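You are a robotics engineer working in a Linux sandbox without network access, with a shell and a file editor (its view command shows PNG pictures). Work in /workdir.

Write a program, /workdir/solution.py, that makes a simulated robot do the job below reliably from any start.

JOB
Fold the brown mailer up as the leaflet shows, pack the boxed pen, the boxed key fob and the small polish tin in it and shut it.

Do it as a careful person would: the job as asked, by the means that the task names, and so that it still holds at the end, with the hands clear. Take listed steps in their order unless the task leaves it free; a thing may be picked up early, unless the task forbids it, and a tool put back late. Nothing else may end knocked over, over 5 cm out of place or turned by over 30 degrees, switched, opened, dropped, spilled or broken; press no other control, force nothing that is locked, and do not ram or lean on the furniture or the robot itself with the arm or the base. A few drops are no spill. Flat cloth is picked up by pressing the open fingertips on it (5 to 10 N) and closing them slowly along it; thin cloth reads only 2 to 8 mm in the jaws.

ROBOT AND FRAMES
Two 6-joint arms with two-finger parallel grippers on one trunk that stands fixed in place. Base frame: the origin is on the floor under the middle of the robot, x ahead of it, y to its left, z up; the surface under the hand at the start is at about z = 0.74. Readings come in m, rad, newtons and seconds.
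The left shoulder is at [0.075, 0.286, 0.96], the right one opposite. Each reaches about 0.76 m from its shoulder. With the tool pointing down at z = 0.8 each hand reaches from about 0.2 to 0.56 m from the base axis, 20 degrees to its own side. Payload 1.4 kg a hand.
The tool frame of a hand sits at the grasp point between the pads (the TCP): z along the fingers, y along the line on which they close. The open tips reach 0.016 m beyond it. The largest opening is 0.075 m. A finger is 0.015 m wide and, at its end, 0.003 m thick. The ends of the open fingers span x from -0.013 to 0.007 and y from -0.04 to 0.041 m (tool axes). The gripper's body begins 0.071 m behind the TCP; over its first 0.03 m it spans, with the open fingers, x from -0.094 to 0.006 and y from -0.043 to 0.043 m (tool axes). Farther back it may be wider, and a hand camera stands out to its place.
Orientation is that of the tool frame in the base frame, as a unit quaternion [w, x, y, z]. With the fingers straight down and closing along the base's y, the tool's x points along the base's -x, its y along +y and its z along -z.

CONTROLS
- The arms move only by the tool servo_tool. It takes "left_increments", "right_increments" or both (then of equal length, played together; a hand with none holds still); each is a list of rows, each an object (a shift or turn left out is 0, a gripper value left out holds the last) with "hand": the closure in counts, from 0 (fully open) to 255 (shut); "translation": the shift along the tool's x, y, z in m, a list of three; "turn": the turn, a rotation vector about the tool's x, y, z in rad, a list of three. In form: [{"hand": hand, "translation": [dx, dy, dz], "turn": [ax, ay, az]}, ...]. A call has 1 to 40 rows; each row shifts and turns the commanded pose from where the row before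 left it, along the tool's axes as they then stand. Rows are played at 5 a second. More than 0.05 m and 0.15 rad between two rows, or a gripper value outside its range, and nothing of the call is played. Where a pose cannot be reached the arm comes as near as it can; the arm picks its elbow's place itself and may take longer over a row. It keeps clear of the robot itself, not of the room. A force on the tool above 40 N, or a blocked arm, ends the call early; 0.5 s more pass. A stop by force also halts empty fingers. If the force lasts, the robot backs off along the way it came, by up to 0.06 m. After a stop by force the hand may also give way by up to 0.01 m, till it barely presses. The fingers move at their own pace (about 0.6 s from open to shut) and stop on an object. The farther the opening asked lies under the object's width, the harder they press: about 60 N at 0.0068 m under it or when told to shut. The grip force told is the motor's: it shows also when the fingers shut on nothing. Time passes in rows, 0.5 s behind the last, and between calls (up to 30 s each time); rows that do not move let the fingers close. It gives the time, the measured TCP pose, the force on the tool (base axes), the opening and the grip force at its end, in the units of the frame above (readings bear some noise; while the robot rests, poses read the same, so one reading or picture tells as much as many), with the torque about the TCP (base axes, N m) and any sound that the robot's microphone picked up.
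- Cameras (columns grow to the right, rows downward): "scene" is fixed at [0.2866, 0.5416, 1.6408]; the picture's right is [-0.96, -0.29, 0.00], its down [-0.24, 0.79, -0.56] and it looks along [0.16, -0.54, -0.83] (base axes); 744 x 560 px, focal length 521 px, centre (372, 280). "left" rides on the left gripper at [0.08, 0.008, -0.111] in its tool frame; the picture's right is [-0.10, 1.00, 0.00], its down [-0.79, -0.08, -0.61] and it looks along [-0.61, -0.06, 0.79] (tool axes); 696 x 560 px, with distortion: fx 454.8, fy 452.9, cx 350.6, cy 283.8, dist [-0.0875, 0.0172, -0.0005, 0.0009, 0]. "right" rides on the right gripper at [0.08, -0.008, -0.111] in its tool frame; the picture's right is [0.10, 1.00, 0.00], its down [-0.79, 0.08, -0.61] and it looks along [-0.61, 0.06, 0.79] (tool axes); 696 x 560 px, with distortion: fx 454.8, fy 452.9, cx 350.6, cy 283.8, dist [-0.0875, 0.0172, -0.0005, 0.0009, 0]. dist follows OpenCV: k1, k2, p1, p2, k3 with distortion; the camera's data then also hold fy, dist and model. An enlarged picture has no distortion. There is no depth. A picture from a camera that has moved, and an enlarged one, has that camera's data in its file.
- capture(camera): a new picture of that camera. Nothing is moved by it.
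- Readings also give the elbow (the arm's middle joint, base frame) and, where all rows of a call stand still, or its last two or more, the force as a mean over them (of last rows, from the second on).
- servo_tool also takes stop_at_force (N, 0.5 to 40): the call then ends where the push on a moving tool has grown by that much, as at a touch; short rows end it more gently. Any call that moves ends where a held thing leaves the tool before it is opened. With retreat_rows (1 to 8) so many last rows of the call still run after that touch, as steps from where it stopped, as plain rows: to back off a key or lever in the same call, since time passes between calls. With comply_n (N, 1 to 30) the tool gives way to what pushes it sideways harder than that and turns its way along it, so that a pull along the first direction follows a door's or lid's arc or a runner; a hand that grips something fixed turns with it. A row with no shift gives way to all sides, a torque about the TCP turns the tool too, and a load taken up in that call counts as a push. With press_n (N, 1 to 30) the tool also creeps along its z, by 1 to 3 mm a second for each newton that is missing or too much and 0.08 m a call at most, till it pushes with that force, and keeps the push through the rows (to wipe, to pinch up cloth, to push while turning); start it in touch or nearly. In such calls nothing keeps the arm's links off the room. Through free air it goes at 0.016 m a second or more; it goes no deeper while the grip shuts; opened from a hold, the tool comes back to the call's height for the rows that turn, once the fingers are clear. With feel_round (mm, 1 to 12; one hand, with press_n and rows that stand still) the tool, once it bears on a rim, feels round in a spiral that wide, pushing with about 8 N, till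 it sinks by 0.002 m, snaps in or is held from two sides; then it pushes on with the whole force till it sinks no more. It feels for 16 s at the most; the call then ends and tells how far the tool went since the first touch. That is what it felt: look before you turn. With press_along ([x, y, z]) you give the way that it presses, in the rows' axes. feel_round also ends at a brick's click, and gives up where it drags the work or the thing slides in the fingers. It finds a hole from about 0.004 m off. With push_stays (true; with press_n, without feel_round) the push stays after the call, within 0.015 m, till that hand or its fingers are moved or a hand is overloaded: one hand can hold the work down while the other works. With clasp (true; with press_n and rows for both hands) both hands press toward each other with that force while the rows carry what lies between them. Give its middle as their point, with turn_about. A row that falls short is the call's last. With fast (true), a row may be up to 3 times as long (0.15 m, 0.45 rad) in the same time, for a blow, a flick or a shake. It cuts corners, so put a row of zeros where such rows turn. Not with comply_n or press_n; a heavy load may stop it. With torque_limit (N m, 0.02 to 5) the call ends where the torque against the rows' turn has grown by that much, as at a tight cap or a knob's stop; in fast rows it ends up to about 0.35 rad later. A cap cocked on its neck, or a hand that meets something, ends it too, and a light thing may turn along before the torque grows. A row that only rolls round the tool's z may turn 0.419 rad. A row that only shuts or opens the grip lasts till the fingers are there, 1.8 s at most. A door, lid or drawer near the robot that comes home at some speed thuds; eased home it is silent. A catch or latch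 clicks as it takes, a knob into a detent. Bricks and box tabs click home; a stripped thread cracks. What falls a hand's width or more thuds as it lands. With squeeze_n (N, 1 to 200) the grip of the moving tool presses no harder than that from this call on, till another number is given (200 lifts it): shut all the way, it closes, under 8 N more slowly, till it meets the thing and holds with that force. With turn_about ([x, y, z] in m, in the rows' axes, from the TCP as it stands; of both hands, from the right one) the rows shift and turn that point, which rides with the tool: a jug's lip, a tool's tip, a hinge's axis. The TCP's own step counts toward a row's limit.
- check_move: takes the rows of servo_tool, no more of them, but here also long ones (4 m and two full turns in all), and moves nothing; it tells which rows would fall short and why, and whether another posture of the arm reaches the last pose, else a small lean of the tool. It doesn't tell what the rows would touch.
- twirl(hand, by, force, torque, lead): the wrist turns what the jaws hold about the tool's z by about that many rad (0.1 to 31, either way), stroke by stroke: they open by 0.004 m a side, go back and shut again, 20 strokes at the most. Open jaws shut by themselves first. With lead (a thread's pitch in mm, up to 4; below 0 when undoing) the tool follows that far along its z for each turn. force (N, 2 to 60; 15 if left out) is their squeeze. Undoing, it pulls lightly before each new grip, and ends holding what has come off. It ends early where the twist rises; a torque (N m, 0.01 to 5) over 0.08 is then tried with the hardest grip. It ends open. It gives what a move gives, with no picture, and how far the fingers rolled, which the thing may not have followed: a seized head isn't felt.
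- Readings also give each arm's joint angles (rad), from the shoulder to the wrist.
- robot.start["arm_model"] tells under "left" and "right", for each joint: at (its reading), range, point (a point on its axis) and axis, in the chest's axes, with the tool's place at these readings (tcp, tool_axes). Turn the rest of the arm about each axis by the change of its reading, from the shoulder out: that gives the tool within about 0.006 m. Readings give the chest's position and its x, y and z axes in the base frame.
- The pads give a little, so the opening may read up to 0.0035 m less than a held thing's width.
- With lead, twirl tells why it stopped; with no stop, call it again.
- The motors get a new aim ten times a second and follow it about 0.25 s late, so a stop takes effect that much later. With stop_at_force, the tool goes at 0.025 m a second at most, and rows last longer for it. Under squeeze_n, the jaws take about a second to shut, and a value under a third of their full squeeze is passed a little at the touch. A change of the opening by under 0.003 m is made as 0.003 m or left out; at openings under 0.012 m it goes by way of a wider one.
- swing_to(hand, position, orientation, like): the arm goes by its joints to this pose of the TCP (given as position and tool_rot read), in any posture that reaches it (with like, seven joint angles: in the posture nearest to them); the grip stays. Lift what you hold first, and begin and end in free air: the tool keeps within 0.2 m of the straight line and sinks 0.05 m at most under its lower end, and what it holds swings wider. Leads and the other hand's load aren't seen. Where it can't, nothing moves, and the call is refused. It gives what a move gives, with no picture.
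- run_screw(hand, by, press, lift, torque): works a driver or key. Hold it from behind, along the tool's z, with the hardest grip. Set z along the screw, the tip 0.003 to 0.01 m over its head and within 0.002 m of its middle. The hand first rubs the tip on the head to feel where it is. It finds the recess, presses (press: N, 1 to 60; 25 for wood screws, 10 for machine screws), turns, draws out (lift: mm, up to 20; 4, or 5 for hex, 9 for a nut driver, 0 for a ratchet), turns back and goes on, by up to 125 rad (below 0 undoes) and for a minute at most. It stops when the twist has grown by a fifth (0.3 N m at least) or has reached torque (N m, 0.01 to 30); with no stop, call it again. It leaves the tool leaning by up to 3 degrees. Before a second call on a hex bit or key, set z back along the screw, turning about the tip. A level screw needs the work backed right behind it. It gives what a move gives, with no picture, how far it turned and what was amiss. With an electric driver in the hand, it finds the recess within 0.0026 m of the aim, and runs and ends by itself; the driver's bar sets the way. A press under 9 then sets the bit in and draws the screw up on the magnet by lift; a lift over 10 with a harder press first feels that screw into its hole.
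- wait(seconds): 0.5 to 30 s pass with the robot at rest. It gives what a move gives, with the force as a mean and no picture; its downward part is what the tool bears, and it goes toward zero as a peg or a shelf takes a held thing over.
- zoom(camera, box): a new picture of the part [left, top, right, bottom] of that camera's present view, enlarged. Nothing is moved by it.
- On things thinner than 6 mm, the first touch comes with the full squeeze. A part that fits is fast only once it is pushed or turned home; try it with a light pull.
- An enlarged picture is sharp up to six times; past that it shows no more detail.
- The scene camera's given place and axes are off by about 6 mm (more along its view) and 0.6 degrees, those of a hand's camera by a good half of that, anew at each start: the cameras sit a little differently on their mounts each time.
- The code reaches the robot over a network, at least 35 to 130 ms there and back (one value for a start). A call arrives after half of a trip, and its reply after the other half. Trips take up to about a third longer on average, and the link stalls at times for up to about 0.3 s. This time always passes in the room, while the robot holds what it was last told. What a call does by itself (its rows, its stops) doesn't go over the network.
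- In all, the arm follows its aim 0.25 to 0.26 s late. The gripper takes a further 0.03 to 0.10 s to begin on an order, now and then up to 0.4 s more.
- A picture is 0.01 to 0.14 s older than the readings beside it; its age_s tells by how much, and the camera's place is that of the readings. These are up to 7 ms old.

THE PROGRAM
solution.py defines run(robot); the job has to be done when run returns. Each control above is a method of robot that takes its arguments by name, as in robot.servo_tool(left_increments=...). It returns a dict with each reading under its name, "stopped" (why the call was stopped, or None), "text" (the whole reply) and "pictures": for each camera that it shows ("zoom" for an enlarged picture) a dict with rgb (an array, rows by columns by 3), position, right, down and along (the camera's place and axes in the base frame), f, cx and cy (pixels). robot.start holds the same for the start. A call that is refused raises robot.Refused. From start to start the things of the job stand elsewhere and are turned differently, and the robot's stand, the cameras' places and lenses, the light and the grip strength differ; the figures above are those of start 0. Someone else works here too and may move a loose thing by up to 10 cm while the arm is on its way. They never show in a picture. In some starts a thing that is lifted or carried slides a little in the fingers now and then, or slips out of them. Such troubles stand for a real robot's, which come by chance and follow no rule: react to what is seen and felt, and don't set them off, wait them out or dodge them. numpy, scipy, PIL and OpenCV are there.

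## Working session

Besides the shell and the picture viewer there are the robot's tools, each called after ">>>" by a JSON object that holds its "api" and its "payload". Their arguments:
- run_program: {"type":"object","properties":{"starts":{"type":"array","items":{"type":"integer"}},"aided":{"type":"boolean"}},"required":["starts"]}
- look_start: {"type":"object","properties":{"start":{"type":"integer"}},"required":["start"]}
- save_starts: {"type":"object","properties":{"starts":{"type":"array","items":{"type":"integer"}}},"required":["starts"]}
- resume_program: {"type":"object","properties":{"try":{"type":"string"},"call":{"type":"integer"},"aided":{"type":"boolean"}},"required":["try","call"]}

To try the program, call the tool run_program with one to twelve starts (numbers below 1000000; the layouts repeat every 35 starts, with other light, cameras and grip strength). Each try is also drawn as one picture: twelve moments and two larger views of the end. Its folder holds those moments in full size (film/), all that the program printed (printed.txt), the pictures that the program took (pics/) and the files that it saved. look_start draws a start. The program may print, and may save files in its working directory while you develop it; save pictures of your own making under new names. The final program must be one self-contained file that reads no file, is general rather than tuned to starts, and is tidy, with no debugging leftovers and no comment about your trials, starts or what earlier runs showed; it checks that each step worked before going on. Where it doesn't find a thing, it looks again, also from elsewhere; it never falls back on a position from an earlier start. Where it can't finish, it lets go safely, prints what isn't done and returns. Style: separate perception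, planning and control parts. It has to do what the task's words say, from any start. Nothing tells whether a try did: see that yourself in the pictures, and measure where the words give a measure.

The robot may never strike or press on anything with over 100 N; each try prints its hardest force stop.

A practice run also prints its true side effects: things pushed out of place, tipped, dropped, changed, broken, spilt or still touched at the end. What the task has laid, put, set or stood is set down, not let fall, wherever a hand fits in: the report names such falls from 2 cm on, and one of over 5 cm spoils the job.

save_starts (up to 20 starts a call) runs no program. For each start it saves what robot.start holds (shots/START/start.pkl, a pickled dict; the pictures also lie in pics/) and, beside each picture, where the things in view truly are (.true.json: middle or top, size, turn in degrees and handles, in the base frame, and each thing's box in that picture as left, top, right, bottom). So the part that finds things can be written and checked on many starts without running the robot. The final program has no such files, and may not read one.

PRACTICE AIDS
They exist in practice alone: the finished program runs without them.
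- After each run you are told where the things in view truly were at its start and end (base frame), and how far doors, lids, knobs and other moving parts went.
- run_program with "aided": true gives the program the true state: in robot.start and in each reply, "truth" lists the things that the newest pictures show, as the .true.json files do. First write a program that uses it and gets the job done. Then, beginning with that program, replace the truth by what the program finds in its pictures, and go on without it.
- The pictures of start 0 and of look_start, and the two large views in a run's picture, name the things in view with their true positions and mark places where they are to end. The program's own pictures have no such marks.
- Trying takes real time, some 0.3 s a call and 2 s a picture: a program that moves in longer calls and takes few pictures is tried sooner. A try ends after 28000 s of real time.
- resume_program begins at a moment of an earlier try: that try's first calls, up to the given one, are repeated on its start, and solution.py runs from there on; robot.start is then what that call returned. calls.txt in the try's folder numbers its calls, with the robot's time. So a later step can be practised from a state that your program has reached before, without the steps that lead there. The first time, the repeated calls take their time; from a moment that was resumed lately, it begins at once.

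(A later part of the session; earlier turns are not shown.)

View /tmp/lay.png

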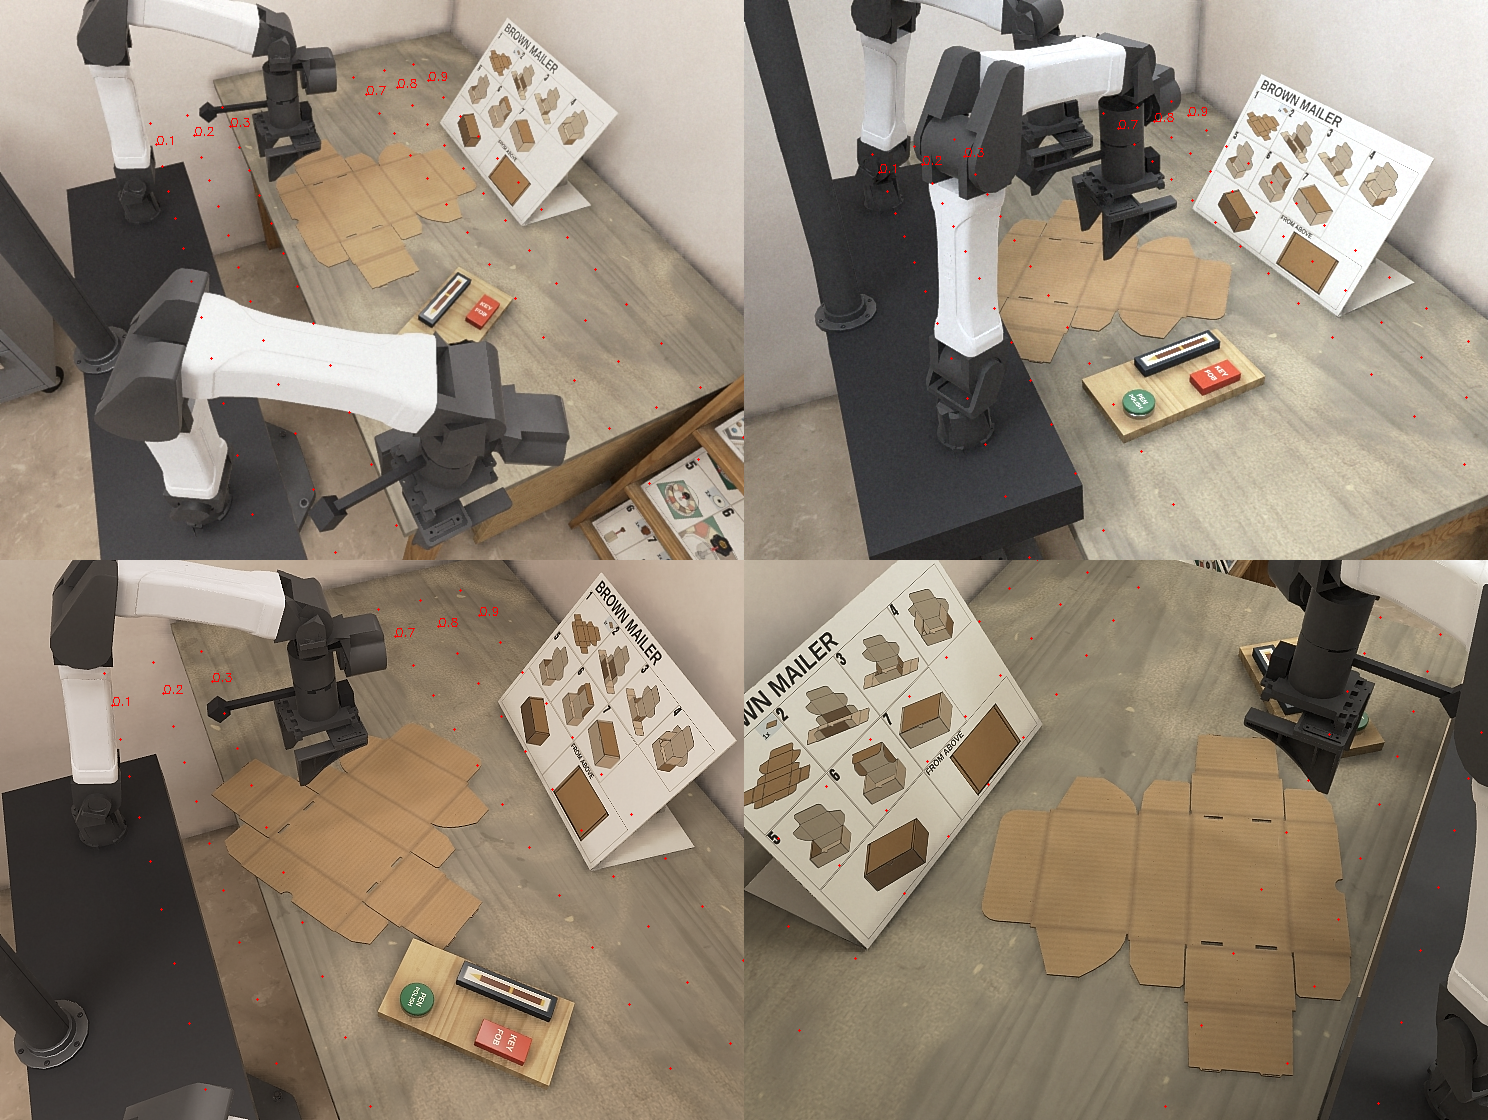

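```bash
cd /workdir; wc -l src/*.py; cat snap.sh; cat /tmp/t1.py; grep -n "def " src/job.py | head -100
```

```text
    80 src/box.py
   231 src/ctl.py
   228 src/geo.py
   618 src/job.py
   850 src/moves.py
   294 src/plan.py
   459 src/see.py
  2760 total
#!/bin/bash
# usage: snap.sh 'body of run'
d=/workdir/snap/$(date +%d%H%M%S); mkdir -p $d; cp -r /workdir/src /workdir/dev $d/
printf "import sys; sys.path.insert(0,'$d/dev')\nfrom lab import *\n@quiet\ndef run(robot):\n%s\n" "$1" > /workdir/solution.py; python3 -c "import sys;sys.path.insert(0,'/workdir');import solution" && echo ok $d
import sys;sys.path.insert(0,'/workdir/dev')
from lab import *
j=load('102_start11/ck/0839.pkl');w=levelled(j.world);w.attempt=0
sc,m,h=plan_roll('left',w);j.tell('x',sc,m,h)
L,R=j.arms['left'],j.arms['right']
print('apart swept holder vs left',apart(h.swept(),L.spheres()).min())
print(L.goal[:3,3]*100,R.goal[:3,3]*100,'clear L',w.clearance(L.spheres()),apart(L.spheres(),R.spheres()))
g=PARKED['left'];q=L.chain.solve(g);sp=arm_spheres(L.chain,q[0],OPEN);print(q,w.clearance(sp),apart(sp,R.spheres()))
print(L.chain.solve(L.goal))
for k,v in w.things.items(): print(k,v.frame[:3,3]*100,(v.distance(L.spheres())-RADII).min())
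import time
def tryroute(hand,tool,others):
    a=j.arms[hand];s,g=a.chain.solve(np.array([a.goal,tool]))[0];t=time.time()
    try: r=route(w,hand,s,g,OPEN,others);print('ok',len(r),time.time()-t)
    except Trouble as e: print(e,time.time()-t)
tryroute('left',PARKED['left'],R.spheres())
tryroute('left',PARKED['left'],arm_spheres(R.chain,R.chain.solve(PARKED['right'])[0],OPEN))
s,g=L.chain.solve(np.array([L.goal,PARKED['left']]))[0]
for q in np.linspace(s,g,12):
    sp=arm_spheres(L.chain,q,OPEN);print('%.3f %.3f'%(w.clearance(sp),apart(sp,R.spheres())),[('%.3f'%(sl.distance(sp)-RADII+(DEPTHS<-.5)).min()) for sl in TRUNK],L.chain.tool(q)[:3,3]*100)
7:def fit_chain(chain, mount, sightings):
12:    def misfit(values):
23:def fit_arm(chain, mount, views, postures, place):
43:    def __init__(self, robot):
49:    def park(self, hand):
52:    def picture(self, camera, points=None):
62:    def go_to_lookouts(self, targets, elsewhere=False, steepest=60):
77:    def rim(self):
80:    def locate_blank(self):
103:    def calibrate(self, hand):
123:    def begin(self):
135:    def observe(self, cameras=('scene',) + HANDS):
156:    def find_items(self):
178:    def confirm(self, hand):
188:    def spot_item(self, hand, name):
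212:    def approach(self, move, tool, width=None):
219:    def hold(self, holder, force=HOLDING):
228:    def press(self, press, place, force, raised):
236:    def clamp(self, clamp, place, force, raised):
249:    def let_go(self, holder):
256:    def drag(self, goal, *holders):
278:    def engage(self, move):
297:    def sweep(self, move):
319:    def withdraw(self, move, peak):
328:    def start(self, move, holder):
332:    def fold(self, move, holder):
338:    def prop(self, rock, prop, holder):
360:    def roll(self, move, holder):
383:    def lock(self, move):
402:    def fold_wing(self, move, holder):
416:    def fold_flap(self, move, holder):
432:    def take(self, move):
449:    def put(self, move):
464:    def pack(self, take, put):
468:    def lead(self, move, first, last):
478:    def shut(self, move):
499:    def break_off(self):
526:    def __init__(self, goal, done, plan, act, favourite=(0.41, 0.17, 8), tries=4, good=0.3, needs=(), vital=True):
531:def folded(least, *names):
536:    def wall_step(self, wall, least, peak, **options):
540:    def upright(self, wall, least):
543:    def steps(self):
573:    def better_place(self, step, world, score):
585:    def achieve(self, step):
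```

```bash
cd /workdir; sed -n 40,76p src/job.py; sed -n 120,618p src/job.py
```

```text
    """Takes pictures from good places and keeps the world up to date with them."""
    errors = {'scene': (0.0004, 0.0006), 'left': (0.002, 0.006), 'right': (0.002, 0.006)}

    def __init__(self, robot):
        self.world = World()
        self.body = Body(robot, self.world)
        self.arms, self.scene = self.body.arms, View(robot.start['pictures']['scene'])
        self.tints, self.scene_fix, self.seen = {}, np.eye(4), dict(FLAT)

    def park(self, hand):
        self.body.travel(hand, PARKED[hand])

    def picture(self, camera, points=None):
        """A view with the best known pose of its camera; the scene's is enlarged to show the points."""
        if camera == 'scene' and points is not None:
            view = self.body.zoom(camera, self.scene.box_round(apply(inv(self.scene_fix), points)))
        else:
            view = self.body.look(camera)
        view.pose = self.scene_fix @ view.pose if camera == 'scene' else self.arms[camera].camera
        view.arms = [arm_spheres(arm.chain, arm.joints, arm.width) for arm in self.arms.values()]
        return view.prepare(self.tints[camera]) if camera in self.tints else view

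    def go_to_lookouts(self, targets, elsewhere=False, steepest=60):
        """Take both hands to where their cameras see the points given for each."""
        eyes, others, tools = [self.scene.pose[:3, 3]], None, {}
        for hand in HANDS:
            arm = self.arms[hand]
            shunned = [arm.camera[:3, 3]] * elsewhere
            tools[hand] = plan_lookout(arm, self.world, targets[hand], steepest, eyes, shunned, others)
            eyes.append((tools[hand] @ arm.mount)[:3, 3])
            others = arm_spheres(arm.chain, arm.chain.solve(tools[hand])[0], OPEN)
        left = self.arms['left']
        free = apart(arm_spheres(left.chain, left.chain.solve(tools['left'])[0], OPEN), self.arms['right'].spheres()) > 0.04
        for hand in HANDS if free else HANDS[::-1]:
            with suppress(Trouble):
                self.body.travel(hand, tools[hand], OPEN)

        self.park(hand)
        return fitted

    def begin(self):
        """Find everything and calibrate the arms; again if the blank was moved meanwhile."""
        self.locate_blank()
        for _ in range(3):
            before = self.world.place
            fitted = all([self.calibrate(hand) for hand in HANDS])
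            self.observe(['scene'])
            if fitted and displacement(before, self.world.place) < 0.004:
                self.world.folds = dict(FLAT)
                return self.find_items()
        raise Trouble('could not calibrate the arms')

    def observe(self, cameras=('scene',) + HANDS):
        """Measure where the mailer is and how far each crease is folded."""
        world = self.world
        guesses = [state_of(world)] + [state_of(world.but(folds=self.seen))] * (world.folds != self.seen)
        for attempt in range(3):
            self.go_to_lookouts(dict.fromkeys(HANDS, self.rim()), attempt > 0)
            views = [self.picture(camera, None if attempt else self.rim()) for camera in cameras]
            fit = Fit(views, [self.errors[camera] for camera in cameras], guesses, world.fixed())
            state = fit.solve()
            self.record('look', *cameras, fit=fit, state=state)
            if fit.share > 0.78 - 0.08 * attempt and fit.found > 50 * len(views):
                world.things, world.place = world.moved(frames_of(state)[0]).things, frames_of(state)[0]
                world.folds.update(zip(HINGES, state[4:]))
                for side in HANDS:
                    outer, top, inner = (world.folds[name] for name in carried(f'{side} outer wall'))
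                    if outer > 84 and top + inner > 150:
                        world.lock(side)
                self.seen = dict(world.folds)
                return
        raise Trouble('could not make out the mailer in the pictures')

    def find_items(self):
        """Find the items, wherever they lie, and their board."""
        world, missing = self.world, list(ITEMS)
        box, board = world.place[:2, 3], world.things['board'].frame[:2, 3] if 'board' in world.things else (0.38, -0.12)
        for attempt, spots in enumerate([(box, board), (box, board), ((0.45, 0.42), box), ((0.3, 0.2), (0.5, -0.05))]):
            self.go_to_lookouts({hand: cells_round(spot, (0.07, 0.11), 0.05).reshape(-1, 3) for hand, spot in zip(HANDS, spots)},
                                attempt == 1, 30)
            views = [self.picture(camera) for camera in ('scene',) + HANDS]
            self.record('items', 'scene', *HANDS)
            for name in missing[:]:
                if (frame := find_thing(views, world, name)) is not None:
                    world.things[name] = slab_of(name, frame)
                    missing.remove(name)
                self.note('FOUND %s %.2f' % (name, world.last_score))
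            if not missing and 'board' not in world.things:
                board = np.mean([world.things[name].frame[:2, 3] for name in ITEMS], 0)
                if (frame := find_thing(views, world, 'board', board, (0.2, 0.2))) is not None:
                    world.things['board'] = slab_of('board', frame)
            if not missing and 'board' in world.things:
                return
        raise Trouble(f'could not find the {" and the ".join(missing or ["board"])}')

    def confirm(self, hand):
        """Make sure that the mailer was not moved while the arm was on its way."""
        state, cameras = state_of(self.world), ('scene', hand)
        views = [self.picture(camera, self.rim()) for camera in cameras]
        fit = Fit(views, [self.errors[camera] for camera in cameras], [state], self.world.fixed())
        found = fit.refine(state, (12, 7, 4, 3), np.r_[5, 5, 2, 2, np.full(len(HINGES), 3)])
        self.record('confirm', *cameras, fit=fit, state=found)
        if fit.share < 0.6 or displacement(self.world.place, frames_of(found)[0]) > 0.007:
            raise Trouble('the mailer is not where it was')

    def spot_item(self, hand, name):
        """Look at an item from close by; returns the motion from where it was thought to be."""
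        before = self.world.things[name].frame
        views = [self.picture(camera, cells_round(before[:2, 3], (0.16, 0.16), 0.15).reshape(-1, 3)) for camera in ('scene', hand)]
        frame = find_thing(views, self.world, name, before[:2, 3], (0.2, 0.2))
        self.record('item', 'scene', hand)
        if frame is None:
            raise Trouble(f'the {name} is not where it was')
        if frame[:3, 0] @ before[:3, 0] < 0:
            frame = frame @ pose(rot(Z, np.pi))
        self.world.things[name] = slab_of(name, frame)
        self.note('spotted %s %.2f %s' % (name, self.world.last_score, np.array(gap(frame, before)) * [1e3, 57]))
        if np.any(np.greater(gap(frame, before), (0.015, 0.2))):
            raise Trouble(f'the {name} has moved')
        return frame @ inv(before)


# ======================================================================================================================
# Control: the moves
# ======================================================================================================================

class Worker(Watcher):
    """Carries out planned moves."""

    def approach(self, move, tool, width=None):
        """Go to the start of a move, after parking the other arm if it is in the way."""
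        other = OTHER[move.hand]
        if apart(move.swept(), self.arms[other].spheres()).min() < 0.015:
            self.park(other)
        self.body.travel(move.hand, tool, move.width if width is None else width)

    def hold(self, holder, force=HOLDING):
        """Take hold of the mailer; that sets it level if it was tipped."""
        place = holder.worlds[0].place
        raised = max(apply(self.world.place, holder.spot)[2] - apply(place, holder.spot)[2], 0)
        self.approach(holder, shift(Z * raised + holder.aside) @ holder.clear(place))
        self.confirm(holder.hand)
        (self.clamp if isinstance(holder, Clamp) else self.press)(holder, place, force, raised)
        self.world.place = place

    def press(self, press, place, force, raised):
        """Press the mailer on the table, where it may be raised so far."""
        body, hand = self.body, press.hand
        body.go(hand, press.at(place, raised + 0.006))
        body.settle(hand, 0.003, 1)
        body.go(hand, press.at(place, -0.001), step=0.003)
        body.bear(hand, -Z * force)

    def clamp(self, clamp, place, force, raised):
        body, hand, aside = self.body, clamp.hand, clamp.aside
        body.settle(hand, 0.003, 1)
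        body.go(hand, shift(aside) @ clamp.at(place, 0.02 + raised), shift(aside) @ clamp.at(place))
        body.settle(hand, 0.002, 1)
        body.follow(hand, shift(np.linspace(aside, 0, 9)) @ clamp.at(place), width=np.linspace(clamp.width, 0.013, 9))
        body.pinch(hand, 5)
        body.pinch(hand, clamp.squeeze)
        self.note('clamped %.4f' % self.arms[hand].width, clamp)
        if not 0.0012 < self.arms[hand].width < 0.016:
            raise Trouble(f'the {hand} fingers did not get round the wall')
        body.bear(hand, -Z * force / 2)

    def let_go(self, holder):
        body, hand, place = self.body, holder.hand, self.world.place
        body.bear(hand, np.zeros(3))
        if isinstance(holder, Clamp):
            body.grip(hand, holder.width, squeeze_n=200)
        body.go(hand, holder.at(place, 0.02 if isinstance(holder, Clamp) else 0.009), holder.clear(place))

    def drag(self, goal, *holders):
        """Slide the mailer over the table, pulling harder as long as the fingers trail."""
        start, paths, pulls, ways = levelled(self.world).place, {}, {}, {}
        for holder in holders:
            self.hold(holder, 6)
            arm = self.arms[holder.hand]
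            paths[arm] = [holder.at(place, -0.001) for place in places_between(start, goal, int(displacement(start, goal) / 0.007) + 4)]
            ways[arm] = unit(paths[arm][-1][:3, 3] - paths[arm][0][:3, 3])
            pulls[arm] = arm.load - 0.4 * arm.load[2] * ways[arm]
        for _ in range(4):
            self.body.send({arm.hand: arm.aims(path, [pulls[arm]] * len(path)) for arm, path in paths.items()})
            lags = {arm: max(-arm.error() @ way, 0) for arm, way in ways.items()}
            for holder in holders:
                self.note('dragged', holder)
            if max(lags.values()) < 0.004:
                break
            for arm, way in ways.items():
                paths[arm], pulls[arm] = [arm.goal] * 2, pulls[arm] + way * min(0.5 * lags[arm] / arm.give(way), 1.2)
        self.world.things, self.world.place = self.world.moved(goal).things, goal
        for holder in holders:
            self.let_go(holder)

    def engage(self, move):
        """Bring the finger from its clear pose to the panel."""
        body, hand = self.body, move.hand
        near, there = move.at(move.world, 0.015), move.at(move.world)
        if move.on_table:
            body.go(hand, shift(Z * 0.005) @ near)
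            body.settle(hand)
            body.go(hand, shift(-Z * 0.002) @ near, step=0.003)
            body.bear(hand, -2 * Z)
            body.go(hand, shift(-Z * 0.002) @ there, step=0.003, force=-2 * Z)
            body.bear(hand, 7 * move.inward(move.start) - 2 * Z)
            body.bear(hand, move.push(move.start) - Z)
        else:
            body.go(hand, near)
            body.settle(hand, 0.002, 2)
            body.go(hand, there, step=0.004)
            body.bear(hand, move.push(move.start))
        self.note('in', move)

    def sweep(self, move):
        """Follow the panel's arc in stages; returns the angle at which the finger stopped."""
        arm, angles, trim = self.arms[move.hand], [move.start], np.zeros(3)
        pace, stage_rows = (0.012, 16) if move.on_table else (0.008, 6)
        while (left := abs(move.end - angles[-1])) > 1e-6:
            angles.append(angles[-1] + move.way * min(pace / np.linalg.norm(move.lever(angles[-1])) / DEG, 6, left))
        for stage in np.array_split(angles[1:], len(angles) // stage_rows + 1):
            self.body.follow(move.hand, [shift(trim) @ move.at(move.loaded(angle)) for angle in stage],
                             [move.push(angle) for angle in stage])
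            error, ahead = arm.error() + trim, move.ahead(stage[-1])
            self.note('stage %.0f' % stage[-1], move, trim)
            if isinstance(move, Hook) and error @ move.inward(stage[-1]) > 0.012 or np.linalg.norm(error) > 0.028:
                return stage[-1]
            missing = -(error @ ahead) / arm.give(ahead)
            move.stiffer = np.clip(move.stiffer + 0.7 * missing / move.resistance(stage[-1]), move.softest, 2.2)
            if isinstance(move, Push):
                trim = np.clip(trim - 0.7 * (error - ahead * (error @ ahead)), -0.008, 0.008)
        if move.end > 100:
            self.body.settle(move.hand, 0.003, 2)
            self.note('settled', move, trim)
        return move.end

    def withdraw(self, move, peak):
        """Let the panel spring back, and take the finger away."""
        shares, rest = np.linspace(0, 1, 9)[1:], move.relaxed(peak)
        self.body.follow(move.hand, [move.at(move.relaxed(peak, share)) for share in shares],
                         [move.push(peak) * (1 - share) ** 2 for share in shares])
        self.body.go(move.hand, move.at(rest, 0.016), move.clear(rest))
        self.world.folds = rest.folds
        self.note('off', move)

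    def start(self, move, holder):
        self.hold(holder)
        self.body.travel(move.hand, move.clear(move.world), move.width)

    def fold(self, move, holder):
        self.start(move, holder)
        self.engage(move)
        self.withdraw(move, self.sweep(move))
        self.let_go(holder)

    def prop(self, rock, prop, holder):
        """Give the front wall a first bend, so that a finger can get behind it."""
        body, hand, level = self.body, prop.hand, rock.world.place
        self.approach(rock, rock.clear(rock.world))
        self.confirm(rock.hand)
        self.engage(rock)
        self.sweep(rock)
        self.world.place, self.world.folds = prop.lifted.place, prop.lifted.folds
        body.travel(hand, prop.clear(prop.world), prop.width)
        for off in (0.015, 0):
            body.go(hand, prop.at(prop.world, off), step=0.006)
            body.settle(hand, 0.002, 2)
        self.note('under', prop)
        self.withdraw(rock, rock.end)
        self.world.place = rocked(rock.world, 8).place
        body.travel(holder.hand, shift(Z * 0.015) @ holder.clear(level), holder.width)
        self.press(holder, level, HOLDING, 0.015)
        self.world.place = level
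        body.bear(hand, prop.push(prop.start))
        self.withdraw(prop, self.sweep(prop))
        self.let_go(holder)

    def roll(self, move, holder):
        """Roll an inner wall over the ears and pinch the double wall."""
        body, hand, arm = self.body, move.hand, self.arms[move.hand]
        self.start(move, holder)
        self.engage(move)
        if self.sweep(move) != move.end:
            raise Trouble(f'the {hand} inner wall is stuck')
        body.go(hand, move.astride(0.004), step=0.005)
        body.grip(hand, 0.032)
        body.settle(hand, 0.002)
        self.world.folds = move.finished().folds
        for _ in range(24):
            body.pinch(hand, 60, 12)
            self.note('pinch %.4f' % arm.width, move)
            if arm.width < 0.01:
                break
        else:
            raise Trouble(f'the {hand} inner wall does not go down')
        self.lock(move)
        body.grip(hand, 0.05, squeeze_n=200)
        body.go(hand, shift(Z * 0.075) @ move.astride())
        self.let_go(holder)

    def lock(self, move):
        """With a loose grip, press the double wall down while the inner fingertip holds its tabs over their slots."""
        body, hand, arm, clicks = self.body, move.hand, self.arms[move.hand], self.body.clicks
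        outward = SIGN[hand] * self.world.place[:3, 1]
        body.grip(hand, 0.014)
        arm.contact, seat = HEEL, shift(outward * (arm.error() @ outward)) @ move.astride(0.004)
        turn = [(6, 8), (12, 9), (18, 9)] + 4 * [(LOCKING, 8)] + [(LOCKING, 3), (LOCKING, 0), (LOCKING, 0), (10, 6), (10, 11)]
        for down, sideways in [(3, 4)] + 4 * turn:
            arm.goal, arm.torque = seat, np.cross(turned(seat, Z * 0.045 - HEEL), sideways * outward)
            with suppress(Trouble):
                body.bear(hand, sideways * outward + down * move.thrust)
            self.note('lock %d %d %.4f' % (down, sideways, arm.width), move)
            if body.clicks > clicks:
                self.world.lock(hand)
                break
        arm.torque = np.zeros(3)
        body.bear(hand, np.zeros(3))
        arm.contact = Z * TIP

    def fold_wing(self, move, holder):
        body, hand = self.body, move.hand
        self.start(move, holder)
        self.engage(move)
        reached = self.sweep(move)
        if reached == move.end:
            path, widths = move.squeezing()
            body.follow(hand, path, width=widths)
            body.pinch(hand, 20)
            self.note('squeezed %.4f' % self.arms[hand].width, move)
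            body.follow(hand, path[::-1], width=widths[::-1], squeeze_n=200)
        self.withdraw(move, reached)
        self.let_go(holder)

    def fold_flap(self, move, holder):
        body, hand, rest = self.body, move.hand, move.relaxed(move.end)
        self.start(move, holder)
        body.settle(hand, 0.003, 1)
        body.go(hand, move.at(move.world))
        body.pinch(hand, 25)
        self.note('grasp %.4f' % self.arms[hand].width, move)
        angles = np.linspace(move.start, move.end, 24)
        body.follow(hand, [move.at(move.loaded(angle)) for angle in angles], [move.push(angle) for angle in angles])
        self.note('bent', move)
        body.follow(hand, [move.at(move.relaxed(move.end, share)) for share in np.linspace(0, 1, 9)[1:]])
        body.grip(hand, move.width, squeeze_n=200)
        body.go(hand, move.clear(rest))
        self.world.folds = rest.folds
        self.let_go(holder)

    def take(self, move):
        body, hand = self.body, move.hand
        self.approach(move, move.above())
        body.settle(hand, 0.002, 2)
        move.tools = self.spot_item(hand, move.name) @ move.tools
        body.go(hand, move.above(0.012))
        body.settle(hand, 0.002, 2)
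        body.go(hand, move.tools, step=0.004)
        body.settle(hand, 0.002, 1)
        body.pinch(hand, 10, 9)
        self.note('grasp %.4f' % self.arms[hand].width, move)
        if abs(self.arms[hand].width - ITEMS[move.name][0]) > 0.007:
            raise Trouble(f'the fingers missed the {move.name}')
        self.body.cargo = move
        del self.world.things[move.name]
        body.go(hand, move.above(), shift(Z * 0.03) @ move.above())

    def put(self, move):
        body, hand = self.body, move.hand
        if apart(move.swept(), self.arms[OTHER[hand]].spheres()).min() < 0.015:
            self.park(OTHER[hand])
        body.travel(hand, move.at(0.095), cargo=move.cargo())
        self.confirm(hand)
        for height in (0.06, 0.02, 0):
            body.go(hand, move.at(height), step=0.006)
            body.settle(hand, 0.002, 2)
            self.note('down %.4f' % self.arms[hand].width, move)
        body.grip(hand, move.width, squeeze_n=200)
        self.body.cargo, put = None, inv(self.world.place) @ move.put
        self.world.things[move.name] = slab_of(move.name, self.world.place @ pose(rot(Z, heading(put)), [*put[:2, 3], CARD]))
        body.go(hand, move.at(0.03), move.at(0.095))

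    def pack(self, take, put):
        self.take(take)
        self.put(put)

    def lead(self, move, first, last):
        """Take lid and flap from one state to the next."""
        states = np.linspace(first, last, 7)[1:]
        tools, widths = zip(*(move.at(*state) for state in states))
        forces = np.outer(np.interp(states[:, 1], (60, 115), (0, 1)), 1.5 * self.world.place[:3, 0] - 3 * Z) - Z
        self.body.follow(move.hand, list(tools), forces, widths)
        self.body.settle(move.hand, 0.003, 2 if last[1] > 90 else 1)
        self.world.folds = move.state(*last[:2]).folds
        self.note('stage %.4f %s' % (self.arms[move.hand].width, last[:2]), move)

    def shut(self, move):
        body, hand, states = self.body, move.hand, move.states()
        self.approach(move, move.clear(), OPEN)
        self.confirm(hand)
        body.settle(hand, 0.003, 1)
        body.go(hand, move.at(*states[0])[0])
        for first, last in zip(states, states[1:]):
            self.lead(move, first, last)
        for angle in (73, 87):
            body.go(hand, move.pressing(angle, move.rear), step=0.002, force=-7 * Z, width=OPEN)
            self.note('down', move)
        body.bear(hand, np.zeros(3))
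        body.go(hand, shift(Z * 0.025) @ move.pressing(78, move.rear), shift(Z * 0.025) @ move.pressing(78, 0.04))
        body.go(hand, move.pressing(90, 0.04), step=0.004)
        for force in (6, 12):
            body.bear(hand, -force * Z)
            self.note('press', move)
        body.bear(hand, np.zeros(3))
        body.go(hand, shift(Z * 0.03) @ move.pressing(90, 0.04), move.away())
        self.world.folds = move.state(90, 90).folds

    def break_off(self):
        """After trouble, take the loads off, put back what is carried, and draw both hands out."""
        self.world.place = levelled(self.world).place
        for hand, arm in sorted(self.arms.items(), key=lambda each: -each[1].load[2]):
            with suppress(Trouble):
                self.body.bear(hand, np.zeros(3))
                arm.contact, arm.torque = Z * TIP, np.zeros(3)
                arm.relax()
                if self.body.cargo and self.body.cargo.hand == hand:
                    self.body.travel(hand, self.body.cargo.above())
                    self.body.go(hand, self.body.cargo.tools, step=0.005)
                if self.world.clearance(arm.spheres()) < 0.015 or self.body.cargo:
                    width = min(arm.width + 0.025, OPEN) if arm.width > 0.0015 else 0
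                    self.body.grip(hand, width, squeeze_n=200)
                    self.body.go(hand, shift(Z * 0.06) @ arm.goal @ shift(-Z * 0.03))
        self.body.cargo = None


# ======================================================================================================================
# The job
# ======================================================================================================================

class Step:
    """A goal with its test, its planner, its action, and the x, y and yaw of the mailer at which the arms reach best.

    Its needs are steps that are seen to before each try. A step that is not vital is given up without complaint."""

    def __init__(self, goal, done, plan, act, favourite=(0.41, 0.17, 8), tries=4, good=0.3, needs=(), vital=True):
        self.goal, self.done, self.plan, self.act, self.favourite = goal, done, plan, act, favourite
        self.tries, self.good, self.needs, self.vital = tries, good, needs, vital


def folded(least, *names):
    return lambda world: sum(world.folds[name] for name in names) >= least


class Job(Worker):
    def wall_step(self, wall, least, peak, **options):
        plan = plan_back_wall if wall == 'back wall' else plan_front_wall
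        return Step(f'fold up the {wall}', folded(least, wall), partial(plan, peak=peak), self.fold, **options)

    def upright(self, wall, least):
        return self.wall_step(wall, least, 91, tries=2, vital=False)

    def steps(self):
        """The steps of the leaflet, with the packing before the last."""
        back, front, sides = 'back wall', 'front wall', HANDS[::-1]
        yield self.wall_step(back, 25, 90, favourite=(0.375, 0.18, 25), tries=10)
        yield self.wall_step(back, 67, 154)
        yield Step('lift the front wall', folded(6, front), plan_rocking, self.prop, (0.42, 0.17, 15), 5, good=0.25,
                   needs=[self.upright(back, 61)])
        yield self.wall_step(front, 36, 90, tries=6)
        yield self.wall_step(front, 70, 150, tries=3, vital=False)
        for side in sides:
            for wall in (back, front):
                ear = f'{side} {wall.split()[0]} ear'
                yield Step(f'fold in the {ear}', folded(66, ear), partial(plan_ear, ear, peak=154), self.fold,
                           needs=[self.upright(wall, 61)])
        for side in sides:
            yield Step(f'fold up the {side} wall', folded(42, *carried(f'{side} outer wall')), partial(plan_side_wall, side),
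                       self.fold, (0.42, 0.17, 0), 8, needs=[self.upright(back, 61), self.upright(front, 61)])
        reclining = Step('bend the lid back', lambda world: world.folds['lid'] < 3, plan_reclining, self.fold, tries=2, vital=False)
        for side, needs in zip(sides, ([self.upright(front, 68), self.upright(back, 75)], [reclining])):
            yield Step(f'roll the {side} inner wall over', lambda world, side=side: side in world.locked, partial(plan_roll, side), self.roll,
                       (0.435, 0.17, 3), 1, good=0.5, needs=needs)
        for side, yaw in zip(sides, (0, 18)):
            yield Step(f'fold the {side} lid wing', folded(82, f'{side} lid wing'), partial(plan_wing, side), self.fold_wing,
                       (0.405, 0.17, yaw))
        yield Step('fold the tuck flap', folded(45, 'tuck flap'), plan_flap, self.fold_flap, (0.4, 0.17, 15))
        for name in ITEMS:
            yield Step(f'pack the {name}', lambda world, name=name: name in world.packed(), partial(plan_packing, name),
                       self.pack, (0.37, 0.14, 5), 6, good=0.15)
        yield Step('shut the lid', folded(86, 'lid'), plan_shutting, self.shut, (0.38, 0.16, 10), good=0.5)

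    def better_place(self, step, world, score):
        """A place at which the step goes better than with that score, and the holds for sliding the mailer there."""
        found = None
        for count, place in enumerate(islice(places_near(world, step.favourite), 40)):
            if found and (score >= step.good or count > 10):
                break
            there = step.plan(world.moved(place))[0]
            self.note('  place %s %.2f' % (np.r_[place[:2, 3] * 100, heading(place) / DEG], there))
            if there > score + 0.1 and (holders := plan_drag(world, place)[1:]):
                score, found = there, (place, *holders)
        return found

    def achieve(self, step):
        """Work towards a goal until the pictures show that it is met."""
        tries, drags, mishaps = 0, 0, []
        while not step.done(self.world):
            if tries == step.tries or len(mishaps) > 6:
                if step.vital:
                    raise Trouble(f'could not {step.goal}' + ''.join(f'; {mishap}' for mishap in mishaps[-1:]))
                return
            for need in step.needs:
                self.achieve(need)
            world = levelled(self.world)
            world.attempt = tries + len(mishaps)
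            score, *moves = step.plan(world)
            self.tell(step.goal, score, *moves)
            wanting = score < step.good and drags < 2 * step.vital or not moves and drags < 5
            drag = self.better_place(step, world, score) if wanting else None
            try:
                if drag:
                    drags += 1
                    self.tell('drag', 0, *drag[1:])
                    self.drag(*drag)
                elif moves:
                    tries += 1
                    step.act(*moves)
                else:
                    tries += 1
                    raise Trouble('the arms find no way')
            except Trouble as mishap:
                self.note('TROUBLE %s' % mishap)
                mishaps.append(mishap)
                self.break_off()
            self.observe()
            if step.act == self.pack:
                self.find_items()
```

```bash
cd /workdir; sed -n '/^def route/,$p' src/plan.py; grep -n "STAND\|table_edge" src/*.py | cut -c1-190; sed -n '/def travel/,$p' src/ctl.py; sed -n '/^class Lab/,/^def load/p' dev/lab.py | head -70
```

```text
def route(world, hand, start, goal, width, others, cargo=()):
    """Joint angles in small steps along a free way between two postures; cargo holds points of a carried item."""
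    chain, rng = world.chains[hand], np.random.default_rng(0)

    def room(joints):
        spheres = arm_spheres(chain, joints, width)
        least = np.minimum(world.clearance(spheres), apart(spheres, others))
        if len(cargo):
            points = (chain.tool(joints)[:, None] @ shift(cargo))[..., :3, 3]
            least = np.min([least] + [slab.distance(points).min(1) for slab in world.slabs().values()], 0)
        return least

    def steps(first, last):
        count = max(np.abs(last - first).max() / 0.05, gap(chain.tool(first), chain.tool(last))[0] / 0.012)
        return np.linspace(first, last, int(count) + 2)[1:]

    ends = np.array([start, goal])
    end_room, end_spheres = room(ends) - 0.002, arm_spheres(chain, ends, width)

    def is_free(first, last):
        joints = steps(first, last)
        travel = np.linalg.norm(arm_spheres(chain, joints, width)[:, None] - end_spheres, axis=-1).max(-1)
        return np.all(room(joints) > np.minimum((end_room + 0.12 * travel).min(-1), 0.025))

    tools = chain.tool(ends)
    backed = np.concatenate([shift(Z * up) @ tools @ shift(-Z * back) @ pose(rot(Y, lean))
                             for up in (0, 0.05, 0.12, 0.2) for back in (0, 0.04, 0.09) for lean in (0, 0.4, -0.4)])
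    backed, margins = chain.solve(backed)
    mixed = start + (goal - start) * rng.uniform(0, 1, (400, 1)) + rng.normal(0, 0.35, (400, 6)) - [0, 0.25, 0, 0, 0, 0]
    nodes = np.r_[backed[margins > 0.05], np.clip(mixed, LOWEST + 0.15, HIGHEST - 0.15)]
    nodes = np.r_[ends, nodes[(room(nodes) > 0.025) & (chain.solve(chain.tool(nodes))[1] > 0.05)][:220]]
    costs = np.linalg.norm((nodes[:, None] - nodes) * [1.5, 1.5, 1.2, 0.7, 0.7, 0.4], axis=-1) + 0.15
    checked = set()
    for _ in range(700):
        lengths, previous = dijkstra(costs, indices=0, return_predecessors=True)
        if np.isinf(lengths[1]):
            break
        way = [1]
        while way[0] != 0:
            way.insert(0, previous[way[0]])
        legs = list(zip(way, way[1:]))
        blocked = next((leg for leg in legs if leg not in checked and not is_free(*nodes[list(leg)])), None)
        if blocked is None:
            return [steps(nodes[first], nodes[last]) for first, last in legs]
        checked.update(legs[:legs.index(blocked)])
        costs[blocked] = costs[blocked[::-1]] = 0
        costs[blocked[0]] *= 1 + 0.03 * (blocked[0] > 1)
        costs[:, blocked[1]] *= 1 + 0.03 * (blocked[1] > 1)
    raise Trouble(f'no free way for the {hand} arm')


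def outline_of(world):
    """Corners of all panels in the base frame."""
    return np.concatenate([apply(frame, np.c_[PANELS[name].outline, np.zeros(len(PANELS[name].outline))])
                           for name, frame in world.frames().items()])


def backdrop(world):
    """The leaflet leans on its stand behind the blank: a sloping wall from the blank's far end on."""
    foot = [outline_of(world)[:, 0].max() + 0.025, 0, TABLE]
    return Slab.block(pose(rot(Y, -55 * DEG), foot) @ shift([0.15, 0, -0.1]), 0.3, 2, 0.1)


def rim_of(folds, spacing=0.02):
    """Points all along the panels' edges, in the mailer's frame."""
    points = []
    for name, frame in panel_frames(folds).items():
        outline = np.c_[PANELS[name].outline, np.zeros(len(PANELS[name].outline))]
        for first, last in zip(outline, np.roll(outline, -1, 0)):
            count = int(np.linalg.norm(last - first) / spacing) + 1
            points.append(apply(frame, np.linspace(first, last, count, endpoint=False)))
    return np.concatenate(points)


def room_for(world, places):
    """How far the mailer would stay from the other things, the stand and the table's edge at each of the places."""
    points = rim_of(world.folds) @ np.swapaxes(places[:, :3, :3], 1, 2) + places[:, None, :3, 3]
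    points[..., 2] = np.maximum(points[..., 2], TABLE + 0.009)
    slabs = [STAND] + [slab for name, slab in world.things.items() if name not in world.packed()]
    corners = places[:, 0, 3] - HALF_DEPTH * places[:, 0, 0] - HALF_WIDTH * np.abs(places[:, 0, 1])
    return np.min([slab.distance(points.astype(np.float32)).min(1) for slab in slabs] + [corners + 0.02 - world.table_edge], 0)


def places_between(first, last, count):
    ends = [(*place[:2, 3], heading(place)) for place in (first, last)]
    return on_table(*np.linspace(*ends, count).T)


def places_near(world, favourite):
    """Places to which the mailer can slide, those near the favourite x, y and yaw first, and well spread."""
    scale, here = np.array([0.025, 0.06, 12]), [*world.place[:2, 3], heading(world.place) / DEG]
    spots = np.column_stack(grid(np.arange(0.32, 0.51, 0.0125), np.arange(0.1, 0.35, 0.015), np.arange(-35, 61, 5)))
    costs = np.linalg.norm((spots - favourite) / scale, axis=1) + 0.15 * np.linalg.norm((spots - here) / scale, axis=1)
    spots = spots[np.argsort(costs)]
    spots = spots[room_for(world, on_table(*(spots * [1, 1, DEG]).T)) > 0.018]
    least = min(room_for(world, world.place[None])[0], 0.012) - 0.002
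    while len(spots):
        place = on_table(*spots[0] * [1, 1, DEG])
        reached = room_for(world, places_between(world.place, place, 9)).min() > least
        if reached:
            yield place
        spots = spots[np.linalg.norm((spots - spots[0]) / scale, axis=1) > (0.8 if reached else 0.5)]


def hidden(points, eye, spheres, radii=RADII):
    """For each posture, whether each of the points lies behind one of its spheres."""
    rays, centres = points - eye, spheres - eye
    along = centres @ np.swapaxes(unit(rays), -1, -2)
    across = (centres ** 2).sum(-1)[..., None] - along ** 2
    before = (along > 0) & (along < np.linalg.norm(rays, axis=-1)[..., None, :])
    return ((across < radii[:, None] ** 2) & before).any(-2)
src/job.py:99:                world.things['leaflet'], world.table_edge = backdrop(world), outline_of(world)[:, 0].min()
src/plan.py:6:STAND_FRONT, STAND_TOP = 0.176, 0.87
src/plan.py:37:STAND = Slab.block(shift([STAND_FRONT - 0.3, 0, 0]), 0.6, 2, STAND_TOP)
src/plan.py:38:TRUNK = [STAND, Slab.block(np.eye(4), 0.24, 2, 2)] + [Slab.block(shift([0, y, 0]), 0.33, 0.2, 1.06) for y in (-0.3, 0.3)]
src/plan.py:48:        self.table_edge, self.attempt = STAND_FRONT, 0
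src/plan.py:262:    slabs = [STAND] + [slab for name, slab in world.things.items() if name not in world.packed()]
src/plan.py:264:    return np.min([slab.distance(points.astype(np.float32)).min(1) for slab in slabs] + [corners + 0.02 - world.table_edge], 0)
    def travel(self, hand, tool, width=None, cargo=()):
        """Go to a pose through free air."""
        arm, others = self.arms[hand], self.arms[OTHER[hand]].spheres()
        start, goal = arm.chain.solve(np.array([arm.goal, tool]))[0]
        legs = route(self.world, hand, start, goal, max(width or 0, arm.opening), others, cargo)
        joints = np.concatenate([np.r_[leg[:-2:2], leg[-2:]] for leg in legs])
        self.follow(hand, list(arm.chain.tool(joints)), width=width)
        if gap(arm.tool, tool)[0] > 0.04:
            self.regain(hand)
            arm.relax()
            raise Trouble(f'the {hand} hand did not arrive')

    def look(self, camera):
        return View(self.call('capture', camera=camera)['pictures'][camera])

    def zoom(self, camera, box):
        return View(self.call('zoom', camera=camera, box=[int(edge) for edge in box])['pictures']['zoom'])
class Lab(Job):
    D=np.eye(4);k=0;looks=0
    @property
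    def spy(s): return s.body.robot
    def __init__(s,robot):
        super().__init__(robot);s.body.robot=Spy(robot);JOBS.append(s)
    def note(s,tag,move=None,trim=0):
        e=''
        if move is not None:
            a=s.arms[move.hand];e=s.world.place[:3,:3].T@(a.error()+trim)*1e3
            e='%s F%s k%.1f'%(e,s.world.place[:3,:3].T@a.felt(),getattr(move,'stiffer',0));t=s.spy.truth
            e+=' '+show({n:t[n]['now'] for n in PANELS if n in s.spy.fresh and (n in carried(getattr(move,'name',0) if getattr(move,'name',0) in PANELS else 'lid') or n in('front wall','back wall'))})
        print(' ',tag,s.spy.n,'%.0fs'%s.spy.clock,e)
    def record(s,tag,*cams,fit=None,state=None):
        r=dict(tag=tag,n=s.spy.n,pics={c:packed_pic(s.spy.pics[c]) for c in cams},prior=(s.world.place,dict(s.world.folds),{k:v.frame for k,v in s.world.things.items()}),tints=dict(s.tints),seen=s.seen,state=state,
               arms={h:dict(joints=a.joints,tool=a.tool,mount=a.mount,width=a.width,spheres=arm_spheres(a.chain,a.joints,a.width)) for h,a in s.arms.items()},D=s.D,scene_fix=s.scene_fix,truth={k:s.spy.truth[k] for k in s.spy.fresh})
        os.makedirs('looks',exist_ok=True);pickle.dump(r,open('looks/%04d_%s.pkl'%(s.spy.n,tag),'wb'))
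        if fit:
            F=dict(zip(HINGES,state[4:]));P=frames_of(state)[0];t=r['truth'];e=show({n:t[n]['now']+.01 for n in HINGES if n in t and abs(t[n]['now']-F[n])>4})
            print('LOOK' if tag=='look' else '  confirm',s.spy.n,'%.0fs'%s.spy.clock,'sh%.2f n%d d%.0f'%(fit.share,fit.found,1e3*displacement(P,s.world.place)),*([xyz(P),'r%.0f'%state[3],show(F),'| true',e,'| real %.0f cpu %.0f'%(time.time()-T0,time.process_time())] if tag=='look' else []))
    def find_items(s):
        super().find_items();s.save('%04d'%s.spy.n,False);print('ITEMS',*['%s %s'%(k,xyz(v.frame)) for k,v in s.world.things.items() if k!='leaflet'],s.world.packed())
    def observe(s,*a):
        super().observe(*a);s.save('%04d'%s.spy.n,False)
    def film(s,pad=.03):
        s.spy.film=[int(e) for e in s.scene.box_round(apply(inv(s.scene_fix),np.r_[s.rim()+pad,s.rim()-pad]))]
    def work(s,last=99):
        for k,step in enumerate(s.steps()):
            if k>last: return
            if k>=s.k: s.k=k;s.achieve(step)
        for h in HANDS: s.park(h)
        print('DONE')
    def save(s,name,say=True):
        spy=s.spy;s.body.robot=None;os.makedirs('ck',exist_ok=True);d={k:v for k,v in s.__dict__.items() if k!='scene'}
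        d['scene']=View.__new__(View);d['scene'].__dict__.update({k:getattr(s.scene,k) for k in('pose','focal','centre','size')})
        pickle.dump((d,spy.n,spy.truth),open(f'ck/{name}.pkl','wb'));s.body.robot=spy
        if say: print('CK',name,spy.n)
    def tell(s,goal,score,*moves):
        print('PLAN',goal,'%.2f'%score)
        for m in moves:
            if not hasattr(m,'turn') or not hasattr(m,'spot'): print('   ',type(m).__name__,m.hand,{k:np.round(getattr(m,k),3).tolist() for k in m.varied if np.size(getattr(m,k))<4});continue
            R=m.turn if isinstance(m,Clamp) else s.world.place[:3,:3].T@m.turn
            print('   ',type(m).__name__,m.hand,'%.0f'%getattr(m,'end',0),'z',R[:,2]*10,'x',R[:,0]*10,'spot',m.spot*1e3,'f%.2f'%np.linalg.norm(getattr(m,'follow',0)))
T0=time.time()
def restore(robot,path,cls=Lab):
    d,n,truth=pickle.load(open('/workdir/runs/'+path,'rb'));j=cls.__new__(cls);j.__dict__.update(d);j.body.robot=Spy(robot,n,truth);JOBS.append(j);return j
def quiet(f):
    @functools.wraps(f)
    def g(robot):
        global T0
        out=sys.stdout;sys.stdout=open('log.txt','w',buffering=1);T0=time.time();print(os.getcwd(),time.ctime())
        try: f(robot)
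        except Exception as e:
            print(''.join(traceback.format_exception(e)[-4:])[-900:]);out.write('EXC '+repr(e)[:200]+'\n')
            for j in JOBS[-1:]: j.save('fail')
        finally: print('real %.0f cpu %.0f'%(time.time()-T0,time.process_time()));sys.stdout=out
    return g
def load(path):
```

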